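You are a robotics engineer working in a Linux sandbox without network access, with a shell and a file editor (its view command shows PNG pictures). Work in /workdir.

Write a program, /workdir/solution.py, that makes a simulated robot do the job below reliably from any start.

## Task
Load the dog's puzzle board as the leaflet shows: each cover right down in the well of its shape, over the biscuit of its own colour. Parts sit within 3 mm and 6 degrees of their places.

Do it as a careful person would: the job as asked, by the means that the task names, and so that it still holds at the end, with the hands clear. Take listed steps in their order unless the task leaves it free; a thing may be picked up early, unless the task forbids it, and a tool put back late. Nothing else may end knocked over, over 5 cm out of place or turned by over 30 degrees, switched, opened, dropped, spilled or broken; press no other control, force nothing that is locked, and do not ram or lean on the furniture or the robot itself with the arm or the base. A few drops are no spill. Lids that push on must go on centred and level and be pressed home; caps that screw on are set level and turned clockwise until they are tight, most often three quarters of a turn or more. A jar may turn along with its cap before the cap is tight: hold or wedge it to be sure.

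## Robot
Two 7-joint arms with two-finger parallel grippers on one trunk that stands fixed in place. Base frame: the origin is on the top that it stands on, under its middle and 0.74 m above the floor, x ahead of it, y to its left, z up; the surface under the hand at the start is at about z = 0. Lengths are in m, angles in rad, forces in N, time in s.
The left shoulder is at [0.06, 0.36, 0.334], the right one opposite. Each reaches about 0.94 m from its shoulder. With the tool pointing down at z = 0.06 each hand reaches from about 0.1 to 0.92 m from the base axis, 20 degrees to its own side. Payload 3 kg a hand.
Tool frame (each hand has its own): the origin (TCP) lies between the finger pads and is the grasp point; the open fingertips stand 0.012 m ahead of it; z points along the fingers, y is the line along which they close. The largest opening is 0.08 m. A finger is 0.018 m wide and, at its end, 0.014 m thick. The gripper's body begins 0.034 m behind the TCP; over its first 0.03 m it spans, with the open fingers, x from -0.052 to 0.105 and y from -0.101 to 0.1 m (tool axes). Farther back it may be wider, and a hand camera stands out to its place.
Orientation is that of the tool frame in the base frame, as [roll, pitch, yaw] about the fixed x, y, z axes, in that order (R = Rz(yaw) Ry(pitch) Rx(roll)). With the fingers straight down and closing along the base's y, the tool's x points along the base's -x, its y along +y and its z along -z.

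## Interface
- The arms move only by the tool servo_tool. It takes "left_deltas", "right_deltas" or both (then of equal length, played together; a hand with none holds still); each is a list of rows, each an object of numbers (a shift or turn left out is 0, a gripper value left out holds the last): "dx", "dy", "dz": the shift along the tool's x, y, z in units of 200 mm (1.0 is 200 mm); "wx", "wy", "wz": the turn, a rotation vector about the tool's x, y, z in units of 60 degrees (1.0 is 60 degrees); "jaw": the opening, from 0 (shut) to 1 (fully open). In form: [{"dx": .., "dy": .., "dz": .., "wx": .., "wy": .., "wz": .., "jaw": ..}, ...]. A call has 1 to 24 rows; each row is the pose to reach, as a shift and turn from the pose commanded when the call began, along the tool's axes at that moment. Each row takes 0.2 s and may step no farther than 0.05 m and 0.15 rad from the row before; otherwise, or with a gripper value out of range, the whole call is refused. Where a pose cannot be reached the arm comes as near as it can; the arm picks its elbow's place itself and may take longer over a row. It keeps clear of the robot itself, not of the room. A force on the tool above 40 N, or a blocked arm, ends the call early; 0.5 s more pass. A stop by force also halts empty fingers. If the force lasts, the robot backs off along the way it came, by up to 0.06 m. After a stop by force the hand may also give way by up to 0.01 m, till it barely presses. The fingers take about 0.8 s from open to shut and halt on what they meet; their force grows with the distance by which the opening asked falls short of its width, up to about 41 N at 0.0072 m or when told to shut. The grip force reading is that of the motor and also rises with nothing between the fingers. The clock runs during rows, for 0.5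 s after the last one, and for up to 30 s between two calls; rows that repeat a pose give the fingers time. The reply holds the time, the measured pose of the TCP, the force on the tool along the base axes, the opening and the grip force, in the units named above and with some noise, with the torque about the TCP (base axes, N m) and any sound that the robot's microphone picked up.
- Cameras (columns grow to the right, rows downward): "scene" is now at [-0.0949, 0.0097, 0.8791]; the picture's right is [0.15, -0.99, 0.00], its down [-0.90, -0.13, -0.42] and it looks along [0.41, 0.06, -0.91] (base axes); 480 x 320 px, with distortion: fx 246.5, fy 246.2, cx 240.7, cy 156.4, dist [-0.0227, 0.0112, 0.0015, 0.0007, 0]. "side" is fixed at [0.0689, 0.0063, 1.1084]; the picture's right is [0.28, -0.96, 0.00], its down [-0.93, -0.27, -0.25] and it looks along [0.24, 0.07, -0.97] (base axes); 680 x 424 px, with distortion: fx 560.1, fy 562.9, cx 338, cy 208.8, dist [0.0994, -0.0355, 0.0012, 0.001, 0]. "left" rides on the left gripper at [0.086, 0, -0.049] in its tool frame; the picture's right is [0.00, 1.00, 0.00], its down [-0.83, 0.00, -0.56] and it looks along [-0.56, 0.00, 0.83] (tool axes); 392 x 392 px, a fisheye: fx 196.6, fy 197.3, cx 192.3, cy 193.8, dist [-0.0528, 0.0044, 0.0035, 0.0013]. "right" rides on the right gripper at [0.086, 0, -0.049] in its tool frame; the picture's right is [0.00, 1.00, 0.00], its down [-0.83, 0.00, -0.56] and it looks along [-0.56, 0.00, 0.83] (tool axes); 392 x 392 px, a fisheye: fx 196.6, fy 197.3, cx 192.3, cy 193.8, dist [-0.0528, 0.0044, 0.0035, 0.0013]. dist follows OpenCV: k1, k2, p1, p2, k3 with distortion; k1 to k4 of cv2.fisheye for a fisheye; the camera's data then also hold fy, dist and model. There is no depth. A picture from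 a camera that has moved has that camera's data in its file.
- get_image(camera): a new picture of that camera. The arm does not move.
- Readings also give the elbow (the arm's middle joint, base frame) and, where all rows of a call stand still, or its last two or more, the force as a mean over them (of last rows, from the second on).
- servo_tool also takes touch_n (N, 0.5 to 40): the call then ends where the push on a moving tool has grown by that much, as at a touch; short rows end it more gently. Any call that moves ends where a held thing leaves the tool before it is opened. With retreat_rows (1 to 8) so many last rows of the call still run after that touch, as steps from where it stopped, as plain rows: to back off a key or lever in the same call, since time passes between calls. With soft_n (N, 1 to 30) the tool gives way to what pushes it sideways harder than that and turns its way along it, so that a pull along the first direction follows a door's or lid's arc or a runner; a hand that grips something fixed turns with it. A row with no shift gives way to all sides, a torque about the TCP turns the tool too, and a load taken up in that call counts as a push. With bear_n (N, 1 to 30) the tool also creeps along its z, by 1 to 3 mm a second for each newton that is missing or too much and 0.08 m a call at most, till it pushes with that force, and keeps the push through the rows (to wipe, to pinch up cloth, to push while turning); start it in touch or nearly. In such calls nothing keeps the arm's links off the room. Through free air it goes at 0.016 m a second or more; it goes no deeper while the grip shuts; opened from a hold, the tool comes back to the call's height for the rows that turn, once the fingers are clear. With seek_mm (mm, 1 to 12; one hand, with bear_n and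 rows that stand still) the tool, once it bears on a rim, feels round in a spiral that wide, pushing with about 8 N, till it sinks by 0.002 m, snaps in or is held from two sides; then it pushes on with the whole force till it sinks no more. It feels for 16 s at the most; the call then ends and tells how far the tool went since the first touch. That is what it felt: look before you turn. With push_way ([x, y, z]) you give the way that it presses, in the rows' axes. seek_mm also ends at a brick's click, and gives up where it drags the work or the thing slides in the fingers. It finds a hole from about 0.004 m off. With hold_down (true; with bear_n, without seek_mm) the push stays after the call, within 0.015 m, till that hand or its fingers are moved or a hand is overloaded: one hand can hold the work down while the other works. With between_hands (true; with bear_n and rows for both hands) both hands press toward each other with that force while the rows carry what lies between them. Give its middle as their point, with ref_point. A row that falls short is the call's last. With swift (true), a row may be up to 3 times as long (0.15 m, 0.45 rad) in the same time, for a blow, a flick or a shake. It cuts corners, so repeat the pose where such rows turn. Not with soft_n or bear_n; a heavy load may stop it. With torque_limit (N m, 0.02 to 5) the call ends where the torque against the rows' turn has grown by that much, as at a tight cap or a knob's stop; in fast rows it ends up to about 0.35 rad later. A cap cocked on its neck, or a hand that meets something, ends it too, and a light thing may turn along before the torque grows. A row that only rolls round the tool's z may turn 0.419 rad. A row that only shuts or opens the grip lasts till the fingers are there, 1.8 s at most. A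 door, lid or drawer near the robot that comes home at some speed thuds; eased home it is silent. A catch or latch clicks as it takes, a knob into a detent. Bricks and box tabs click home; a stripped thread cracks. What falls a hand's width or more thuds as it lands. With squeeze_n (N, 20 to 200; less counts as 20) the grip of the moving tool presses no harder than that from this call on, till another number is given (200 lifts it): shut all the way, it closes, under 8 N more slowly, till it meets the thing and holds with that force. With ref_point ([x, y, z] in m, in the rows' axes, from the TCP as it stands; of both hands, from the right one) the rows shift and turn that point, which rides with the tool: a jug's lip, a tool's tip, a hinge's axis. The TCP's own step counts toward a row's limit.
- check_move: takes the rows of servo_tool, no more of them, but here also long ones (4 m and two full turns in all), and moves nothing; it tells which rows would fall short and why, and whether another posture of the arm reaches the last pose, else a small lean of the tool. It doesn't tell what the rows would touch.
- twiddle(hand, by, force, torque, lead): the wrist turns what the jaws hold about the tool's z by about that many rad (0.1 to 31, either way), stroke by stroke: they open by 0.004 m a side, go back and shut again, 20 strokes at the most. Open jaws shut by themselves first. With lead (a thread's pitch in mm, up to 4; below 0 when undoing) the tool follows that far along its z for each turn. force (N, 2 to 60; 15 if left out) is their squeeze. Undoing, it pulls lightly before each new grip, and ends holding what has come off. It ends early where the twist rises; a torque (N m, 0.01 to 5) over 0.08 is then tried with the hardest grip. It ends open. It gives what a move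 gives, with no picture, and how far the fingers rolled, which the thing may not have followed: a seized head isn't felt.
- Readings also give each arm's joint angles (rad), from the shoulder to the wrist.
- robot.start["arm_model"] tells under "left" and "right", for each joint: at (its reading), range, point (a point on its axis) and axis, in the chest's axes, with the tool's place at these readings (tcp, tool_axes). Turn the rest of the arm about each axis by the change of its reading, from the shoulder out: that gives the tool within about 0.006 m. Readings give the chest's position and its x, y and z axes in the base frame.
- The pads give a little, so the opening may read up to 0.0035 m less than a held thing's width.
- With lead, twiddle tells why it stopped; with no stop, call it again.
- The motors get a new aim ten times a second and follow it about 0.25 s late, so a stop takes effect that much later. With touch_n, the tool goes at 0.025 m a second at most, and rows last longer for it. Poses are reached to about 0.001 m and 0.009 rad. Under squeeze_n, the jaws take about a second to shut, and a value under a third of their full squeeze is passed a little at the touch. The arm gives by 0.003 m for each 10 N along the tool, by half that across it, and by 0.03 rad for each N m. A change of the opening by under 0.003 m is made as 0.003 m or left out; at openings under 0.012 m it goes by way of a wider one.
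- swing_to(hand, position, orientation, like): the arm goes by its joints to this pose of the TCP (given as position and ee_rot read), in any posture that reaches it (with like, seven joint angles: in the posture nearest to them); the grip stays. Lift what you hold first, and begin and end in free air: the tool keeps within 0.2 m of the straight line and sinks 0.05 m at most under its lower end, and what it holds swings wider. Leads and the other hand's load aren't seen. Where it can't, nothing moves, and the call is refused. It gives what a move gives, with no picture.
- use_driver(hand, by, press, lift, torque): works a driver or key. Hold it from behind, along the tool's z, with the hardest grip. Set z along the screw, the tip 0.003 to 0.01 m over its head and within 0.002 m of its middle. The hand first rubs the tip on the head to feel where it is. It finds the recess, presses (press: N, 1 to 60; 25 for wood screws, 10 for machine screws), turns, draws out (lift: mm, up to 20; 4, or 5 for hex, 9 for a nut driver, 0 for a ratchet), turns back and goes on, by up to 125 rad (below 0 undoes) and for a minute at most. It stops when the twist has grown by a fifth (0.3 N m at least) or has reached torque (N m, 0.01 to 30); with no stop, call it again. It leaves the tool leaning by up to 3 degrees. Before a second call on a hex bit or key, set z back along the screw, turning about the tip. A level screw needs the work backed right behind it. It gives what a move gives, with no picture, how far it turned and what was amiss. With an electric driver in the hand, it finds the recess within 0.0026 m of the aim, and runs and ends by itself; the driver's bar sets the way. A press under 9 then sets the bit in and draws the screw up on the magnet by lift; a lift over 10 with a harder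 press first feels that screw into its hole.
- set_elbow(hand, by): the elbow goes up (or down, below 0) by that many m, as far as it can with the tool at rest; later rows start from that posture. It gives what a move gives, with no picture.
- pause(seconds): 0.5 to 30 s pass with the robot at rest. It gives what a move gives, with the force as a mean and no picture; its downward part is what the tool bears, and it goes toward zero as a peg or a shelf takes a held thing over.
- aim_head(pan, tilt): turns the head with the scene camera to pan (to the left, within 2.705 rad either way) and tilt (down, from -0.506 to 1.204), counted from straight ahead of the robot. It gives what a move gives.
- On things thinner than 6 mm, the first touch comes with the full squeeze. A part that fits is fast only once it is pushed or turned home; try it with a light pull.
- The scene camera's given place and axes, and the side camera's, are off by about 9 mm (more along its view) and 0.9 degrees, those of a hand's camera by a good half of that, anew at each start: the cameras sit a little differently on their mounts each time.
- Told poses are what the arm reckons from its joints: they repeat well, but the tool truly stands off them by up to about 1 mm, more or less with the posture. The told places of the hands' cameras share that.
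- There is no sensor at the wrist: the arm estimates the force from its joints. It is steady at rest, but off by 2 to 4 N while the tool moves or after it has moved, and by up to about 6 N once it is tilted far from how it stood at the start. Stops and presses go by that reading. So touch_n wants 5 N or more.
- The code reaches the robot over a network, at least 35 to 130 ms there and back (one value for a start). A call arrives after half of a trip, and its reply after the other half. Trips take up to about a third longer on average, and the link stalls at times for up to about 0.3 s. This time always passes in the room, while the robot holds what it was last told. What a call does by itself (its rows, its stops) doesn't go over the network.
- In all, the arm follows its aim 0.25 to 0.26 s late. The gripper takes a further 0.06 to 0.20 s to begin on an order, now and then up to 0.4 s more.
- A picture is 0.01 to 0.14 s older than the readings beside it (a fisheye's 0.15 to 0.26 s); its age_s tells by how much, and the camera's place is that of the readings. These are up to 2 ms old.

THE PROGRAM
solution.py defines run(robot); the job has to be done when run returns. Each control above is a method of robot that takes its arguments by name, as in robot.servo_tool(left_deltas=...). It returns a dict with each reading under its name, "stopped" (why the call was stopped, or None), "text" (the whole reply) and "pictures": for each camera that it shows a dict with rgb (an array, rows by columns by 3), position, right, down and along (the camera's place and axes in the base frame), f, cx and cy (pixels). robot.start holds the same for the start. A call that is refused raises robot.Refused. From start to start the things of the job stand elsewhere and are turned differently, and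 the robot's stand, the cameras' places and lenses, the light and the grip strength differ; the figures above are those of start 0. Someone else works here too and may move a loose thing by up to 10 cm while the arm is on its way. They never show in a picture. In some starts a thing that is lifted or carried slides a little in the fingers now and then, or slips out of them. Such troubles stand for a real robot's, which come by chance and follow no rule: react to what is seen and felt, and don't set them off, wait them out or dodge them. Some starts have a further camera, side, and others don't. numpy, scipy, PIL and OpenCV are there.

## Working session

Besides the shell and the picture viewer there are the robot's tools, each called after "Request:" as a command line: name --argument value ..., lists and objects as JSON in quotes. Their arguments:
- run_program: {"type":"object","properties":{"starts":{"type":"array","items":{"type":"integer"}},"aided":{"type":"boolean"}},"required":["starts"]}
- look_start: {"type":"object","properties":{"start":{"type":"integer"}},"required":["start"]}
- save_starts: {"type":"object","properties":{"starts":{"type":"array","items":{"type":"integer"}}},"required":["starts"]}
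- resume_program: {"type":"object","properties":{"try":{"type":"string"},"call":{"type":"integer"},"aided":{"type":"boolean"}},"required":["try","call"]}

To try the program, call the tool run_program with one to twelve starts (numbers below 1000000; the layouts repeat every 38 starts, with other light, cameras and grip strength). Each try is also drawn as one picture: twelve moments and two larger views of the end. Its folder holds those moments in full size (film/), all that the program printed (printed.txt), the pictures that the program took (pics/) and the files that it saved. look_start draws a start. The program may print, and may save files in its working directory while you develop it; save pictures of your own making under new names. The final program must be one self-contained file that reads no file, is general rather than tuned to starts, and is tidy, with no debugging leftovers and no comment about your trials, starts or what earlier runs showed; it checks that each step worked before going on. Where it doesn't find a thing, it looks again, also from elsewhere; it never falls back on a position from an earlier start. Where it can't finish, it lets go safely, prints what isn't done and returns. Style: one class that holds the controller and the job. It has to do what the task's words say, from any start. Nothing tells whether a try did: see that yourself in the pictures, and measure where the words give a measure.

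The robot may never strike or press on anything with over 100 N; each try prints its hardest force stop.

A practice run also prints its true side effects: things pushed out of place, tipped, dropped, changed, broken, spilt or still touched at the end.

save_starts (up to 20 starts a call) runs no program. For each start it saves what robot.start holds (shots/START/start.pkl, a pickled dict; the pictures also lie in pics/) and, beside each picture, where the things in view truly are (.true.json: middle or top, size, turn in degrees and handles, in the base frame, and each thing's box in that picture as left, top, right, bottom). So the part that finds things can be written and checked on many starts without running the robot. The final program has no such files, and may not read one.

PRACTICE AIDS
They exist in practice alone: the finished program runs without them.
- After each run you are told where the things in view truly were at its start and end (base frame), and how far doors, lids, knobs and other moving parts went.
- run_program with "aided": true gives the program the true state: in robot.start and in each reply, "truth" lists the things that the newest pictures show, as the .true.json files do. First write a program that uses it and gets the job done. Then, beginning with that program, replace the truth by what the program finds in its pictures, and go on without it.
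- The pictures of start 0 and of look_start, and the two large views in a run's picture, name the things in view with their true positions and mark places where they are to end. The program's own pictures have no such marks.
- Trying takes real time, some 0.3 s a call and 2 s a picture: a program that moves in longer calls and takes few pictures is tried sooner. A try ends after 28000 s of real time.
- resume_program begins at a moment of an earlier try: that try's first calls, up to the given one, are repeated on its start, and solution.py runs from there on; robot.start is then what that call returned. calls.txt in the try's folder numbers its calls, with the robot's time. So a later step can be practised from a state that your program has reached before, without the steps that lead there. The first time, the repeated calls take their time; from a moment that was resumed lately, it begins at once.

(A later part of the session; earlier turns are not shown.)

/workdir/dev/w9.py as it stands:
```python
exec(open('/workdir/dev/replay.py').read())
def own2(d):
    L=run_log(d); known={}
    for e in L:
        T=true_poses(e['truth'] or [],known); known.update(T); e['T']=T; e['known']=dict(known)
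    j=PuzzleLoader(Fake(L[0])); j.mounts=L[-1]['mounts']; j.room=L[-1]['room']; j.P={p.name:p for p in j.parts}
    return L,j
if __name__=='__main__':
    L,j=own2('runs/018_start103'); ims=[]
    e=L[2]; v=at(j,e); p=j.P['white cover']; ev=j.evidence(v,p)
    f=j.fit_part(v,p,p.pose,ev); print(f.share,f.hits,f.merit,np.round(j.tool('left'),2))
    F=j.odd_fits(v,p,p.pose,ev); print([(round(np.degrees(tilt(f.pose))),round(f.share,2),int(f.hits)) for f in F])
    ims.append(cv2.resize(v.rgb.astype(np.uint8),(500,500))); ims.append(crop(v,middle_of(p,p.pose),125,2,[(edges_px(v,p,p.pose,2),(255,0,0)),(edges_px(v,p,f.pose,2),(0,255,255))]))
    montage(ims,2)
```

```bash

```

```text
(no output)
```

```bash
cd /workdir; pgrep -af q10.py; pkill -f 'dev/q10.py'; sleep 1; cmp solution.py dev/final_042.py && echo same; wc solution.py; timeout 20 python -m py_compile solution.py && echo compiles; ls; ls -t tries 2>/dev/null | head
```

```text
same
 1769 11539 93316 solution.py
compiles
__pycache__
dev
mk.sh
pics
runs
shots
solution.py
src
start0
v
```

```bash
cd /workdir; grep -nE "open\(|pickle|json|imread|imwrite|np\.load|np\.save|truth|TODO|debug" solution.py; echo ---; grep -niE "trial|start [0-9]|earlier run|\btries\b" solution.py; echo ---; grep -nE "^class |^def |^import |^from " solution.py; echo ---; grep -n "print(" solution.py; echo ---; sed -n 1,90p solution.py; ls runs | tail -5
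```

```text
---
---
2:from contextlib import suppress
3:from functools import cache, partial
4:from itertools import islice, product
5:from types import SimpleNamespace
7:import cv2
8:import numpy as np
9:from scipy.ndimage import gaussian_filter, map_coordinates
10:from scipy.spatial import ConvexHull
11:from scipy.spatial.transform import Rotation
20:def turn(axis, angle):
32:def frame(position=(0, 0, 0), rotation=np.eye(3)):
40:def flat(x, y, yaw, z=0.0):
45:def nudge(steps):
50:def raised(pose, by):
54:def apply(pose, points):
58:def heading(pose):
62:def tilt(pose):
66:def wrap(angle, period=2 * np.pi):
70:def unit(vectors):
105:def other_hand(hand):
109:def arm_shape(hand, angles):
120:def hand_balls(opening):
126:def postures(hand, pose, limits):
151:def strain(angles, limits):
157:def block(pose, half_x, half_y, rounding, top, x=0.0, y=0.0, slope=0.0):
170:def gaps(middles, radii, blocks):
180:def ball_gaps(middles, radii, others, other_radii):
186:def hand_gaps(tools, balls, blocks):
193:def hand_room(tools, balls, blocks):
197:def arm_gaps(hand, angles, balls, blocks):
208:def winding_route(start, goal, aims, reach):
224:def shortened(way, reach):
257:def polygon(sides, inner, z=0.0, x=0.0, y=0.0):
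264:def rectangle(half_x, half_y, z=0.0):
268:def along_edges(corners, spacing, inset=0.0):
282:def edge_points(corners):
296:def new_thing(name, colour, solids, **more):
304:def new_part(colour, kind):
330:def new_room():
339:def nearest_turn(part, pose, like):
345:def middle_of(thing, pose):
349:def resting(part, rotation):
354:def levelled(part, pose):
361:def plainest(part, pose):
371:def part_blocks(part, pose):
383:def room_blocks(leaflet, toys, leads):
390:def new_grip(cost, pose, width, drop=None, play=JAW_PLAY, give=0.05):
401:def plain_grips(cover):
430:def tipped_grips(part, pose):
456:def top_grips(part, pose, walls=np.zeros((0, 3))):
489:def distort(lens, points):
507:def pixel_rays(lens, height, width):
519:def new_view(camera, picture):
532:def project(view, points, eye=None):
537:def sample(image, pixels, outside=0.0):
544:def on_level(origin, ways, height):
551:def box(pose, low, high):
556:def depth_of(view, boxes, balls=np.zeros((0, 4))):
573:def body_boxes():
583:def gripper_boxes(tool, opening):
592:def room_boxes(leaflet, toys, leads):
601:def profiles(view, points, ways, reach):
612:def strongest(cut, rise, favour, least):
623:def misses(view, marks, pose, eye=None):
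628:def solve(errors, spread, changes, width, rounds):
639:def align(views, markers, place, spread, reaches, changes=np.zeros(6)):
657:def on_board_top(points):
666:def find_board(view):
688:def board_marks(view, depth, board, reach):
705:def fit_board(view, depth, guess, reach, play):
712:def board_in(view, guess, reach):
718:def fit_mounts(fits, board):
743:def colour_maps(view):
758:def ahead(view, pose):
763:def blur(view, pose):
769:def outlines(view, thing, pose, floor=0.0):
774:def paint(image, polygons, value):
780:def silhouette(view, thing, pose, floor):
785:def plain_level(thing, pose):
790:def match(view, thing, pose, yaws, evidence, floor=0.0):
817:def votes(view, part, pose, evidence):
822:def seen_edges(thing, eye):
837:def behind_board(view, board, points):
843:def open_edges(view, thing, board, depth, pose):
852:def thing_marks(view, edges, pose, reach):
861:def rummage(view, edges, place, spread):
877:def shifted(about, pose, changes):
882:def fit_thing(view, thing, board, depth, pose, spread, about=None):
890:def apparent_size(view, part, point):
895:def meeting_point(views, evidences, part, near):
905:def coverage(view, evidence, part, middle, poses):
914:def tumbled(views, evidences, part, near):
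928:def fit_from_all(views, part, board, pose):
935:def shows_colour(views, evidences, part, pose):
952:class PuzzleLoader:
1768:def run(robot):
---
1702:            print(f"Trouble: {trouble}")
1734:                print(f"Trouble: no grip reaches the {part.name}")
1751:            print("Nothing is loaded: the board and the things round it could not be measured.")
1763:                print("The board is loaded.")
1765:        print("Not in place: " + ", ".join(left))
---
"""Load the dog's puzzle board: five biscuits into their pockets, then five covers over them."""
from contextlib import suppress
from functools import cache, partial
from itertools import islice, product
from types import SimpleNamespace

import cv2
import numpy as np
from scipy.ndimage import gaussian_filter, map_coordinates
from scipy.spatial import ConvexHull
from scipy.spatial.transform import Rotation

HANDS = ("left", "right")
UP = np.array([0.0, 0.0, 1.0])
DOWN = np.diag([-1.0, 1.0, -1.0])


# ---------------------------------------------------------------- geometry

def turn(axis, angle):
    """Rotation matrices about axis 0, 1 or 2, one for each angle."""
    angle = np.asarray(angle, float)
    a, b = (axis + 1) % 3, (axis + 2) % 3
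    out = np.zeros(angle.shape + (3, 3))
    out[..., axis, axis] = 1
    out[..., a, a] = out[..., b, b] = np.cos(angle)
    out[..., b, a] = np.sin(angle)
    out[..., a, b] = -out[..., b, a]
    return out


def frame(position=(0, 0, 0), rotation=np.eye(3)):
    """Homogeneous transforms from positions and rotation matrices."""
    position = np.asarray(position, float)
    out = np.zeros(np.broadcast_shapes(position.shape[:-1], rotation.shape[:-2]) + (4, 4))
    out[..., :3, :3], out[..., :3, 3], out[..., 3, 3] = rotation, position, 1
    return out


def flat(x, y, yaw, z=0.0):
    """The frame of something that stands level."""
    return frame((x, y, z), turn(2, yaw))


def nudge(steps):
    """The transforms of small shifts and rotation vectors."""
    return frame(steps[..., :3], Rotation.from_rotvec(steps[..., 3:]).as_matrix())


def raised(pose, by):
    return frame(UP * by) @ pose


def apply(pose, points):
    return points @ np.swapaxes(pose[..., :3, :3], -1, -2) + pose[..., None, :3, 3]


def heading(pose):
    return np.arctan2(pose[1, 0], pose[0, 0])


def tilt(pose):
    return np.arccos(np.clip(pose[2, 2], -1, 1))


def wrap(angle, period=2 * np.pi):
    return (angle + period / 2) % period - period / 2


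def unit(vectors):
    return vectors / (np.linalg.norm(vectors, axis=-1, keepdims=True) + 1e-12)


# ---------------------------------------------------------------- the arms

# The right arm is described; the left one is its mirror image.
MIRROR = {"left": np.diag([1.0, -1.0, 1.0, 1.0]), "right": np.eye(4)}
SHOULDER = np.array([0.06, -0.36, 0.334])
UPPER_ARM, FOREARM = np.array([0.0825, 0, 0.316]), np.array([-0.0825, 0, 0.384])
WRIST, TOOL = np.array([-0.088, 0, 0]), np.array([0, 0, 0.207])
# Each joint: the axis it turns about, and the way from it to the next joint.
JOINTS = ((2, 0 * UP), (1, 0 * UP), (2, UPPER_ARM), (1, FOREARM), (2, 0 * UP), (1, WRIST), (2, TOOL))
PARKED = np.array([0, -0.35, 0, 1.75, 0, np.pi - 1.4, 0])

# Balls that enclose the links: link, middle (from the link's far end) and radius, in mm.
LINK_BALLS = np.array([
    (0, 0, 0, -170, 62), (0, 0, -10, -110, 64), (0, 0, -40, -50, 64), (0, 0, -70, 0, 62),
    (1, 0, 70, 0, 62), (1, 0, 40, 50, 64), (1, 0, 10, 110, 64), (1, 0, 0, 165, 62),
    (2, -82, 0, -100, 62), (2, -45, 30, -50, 60), (2, 0, 55, 0, 58),
    (3, 82, -55, -384, 58), (3, 45, -30, -334, 60), (3, 0, 0, -284, 62),
042_start159
042_start161
042_start163
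042_start164
042_start165
```

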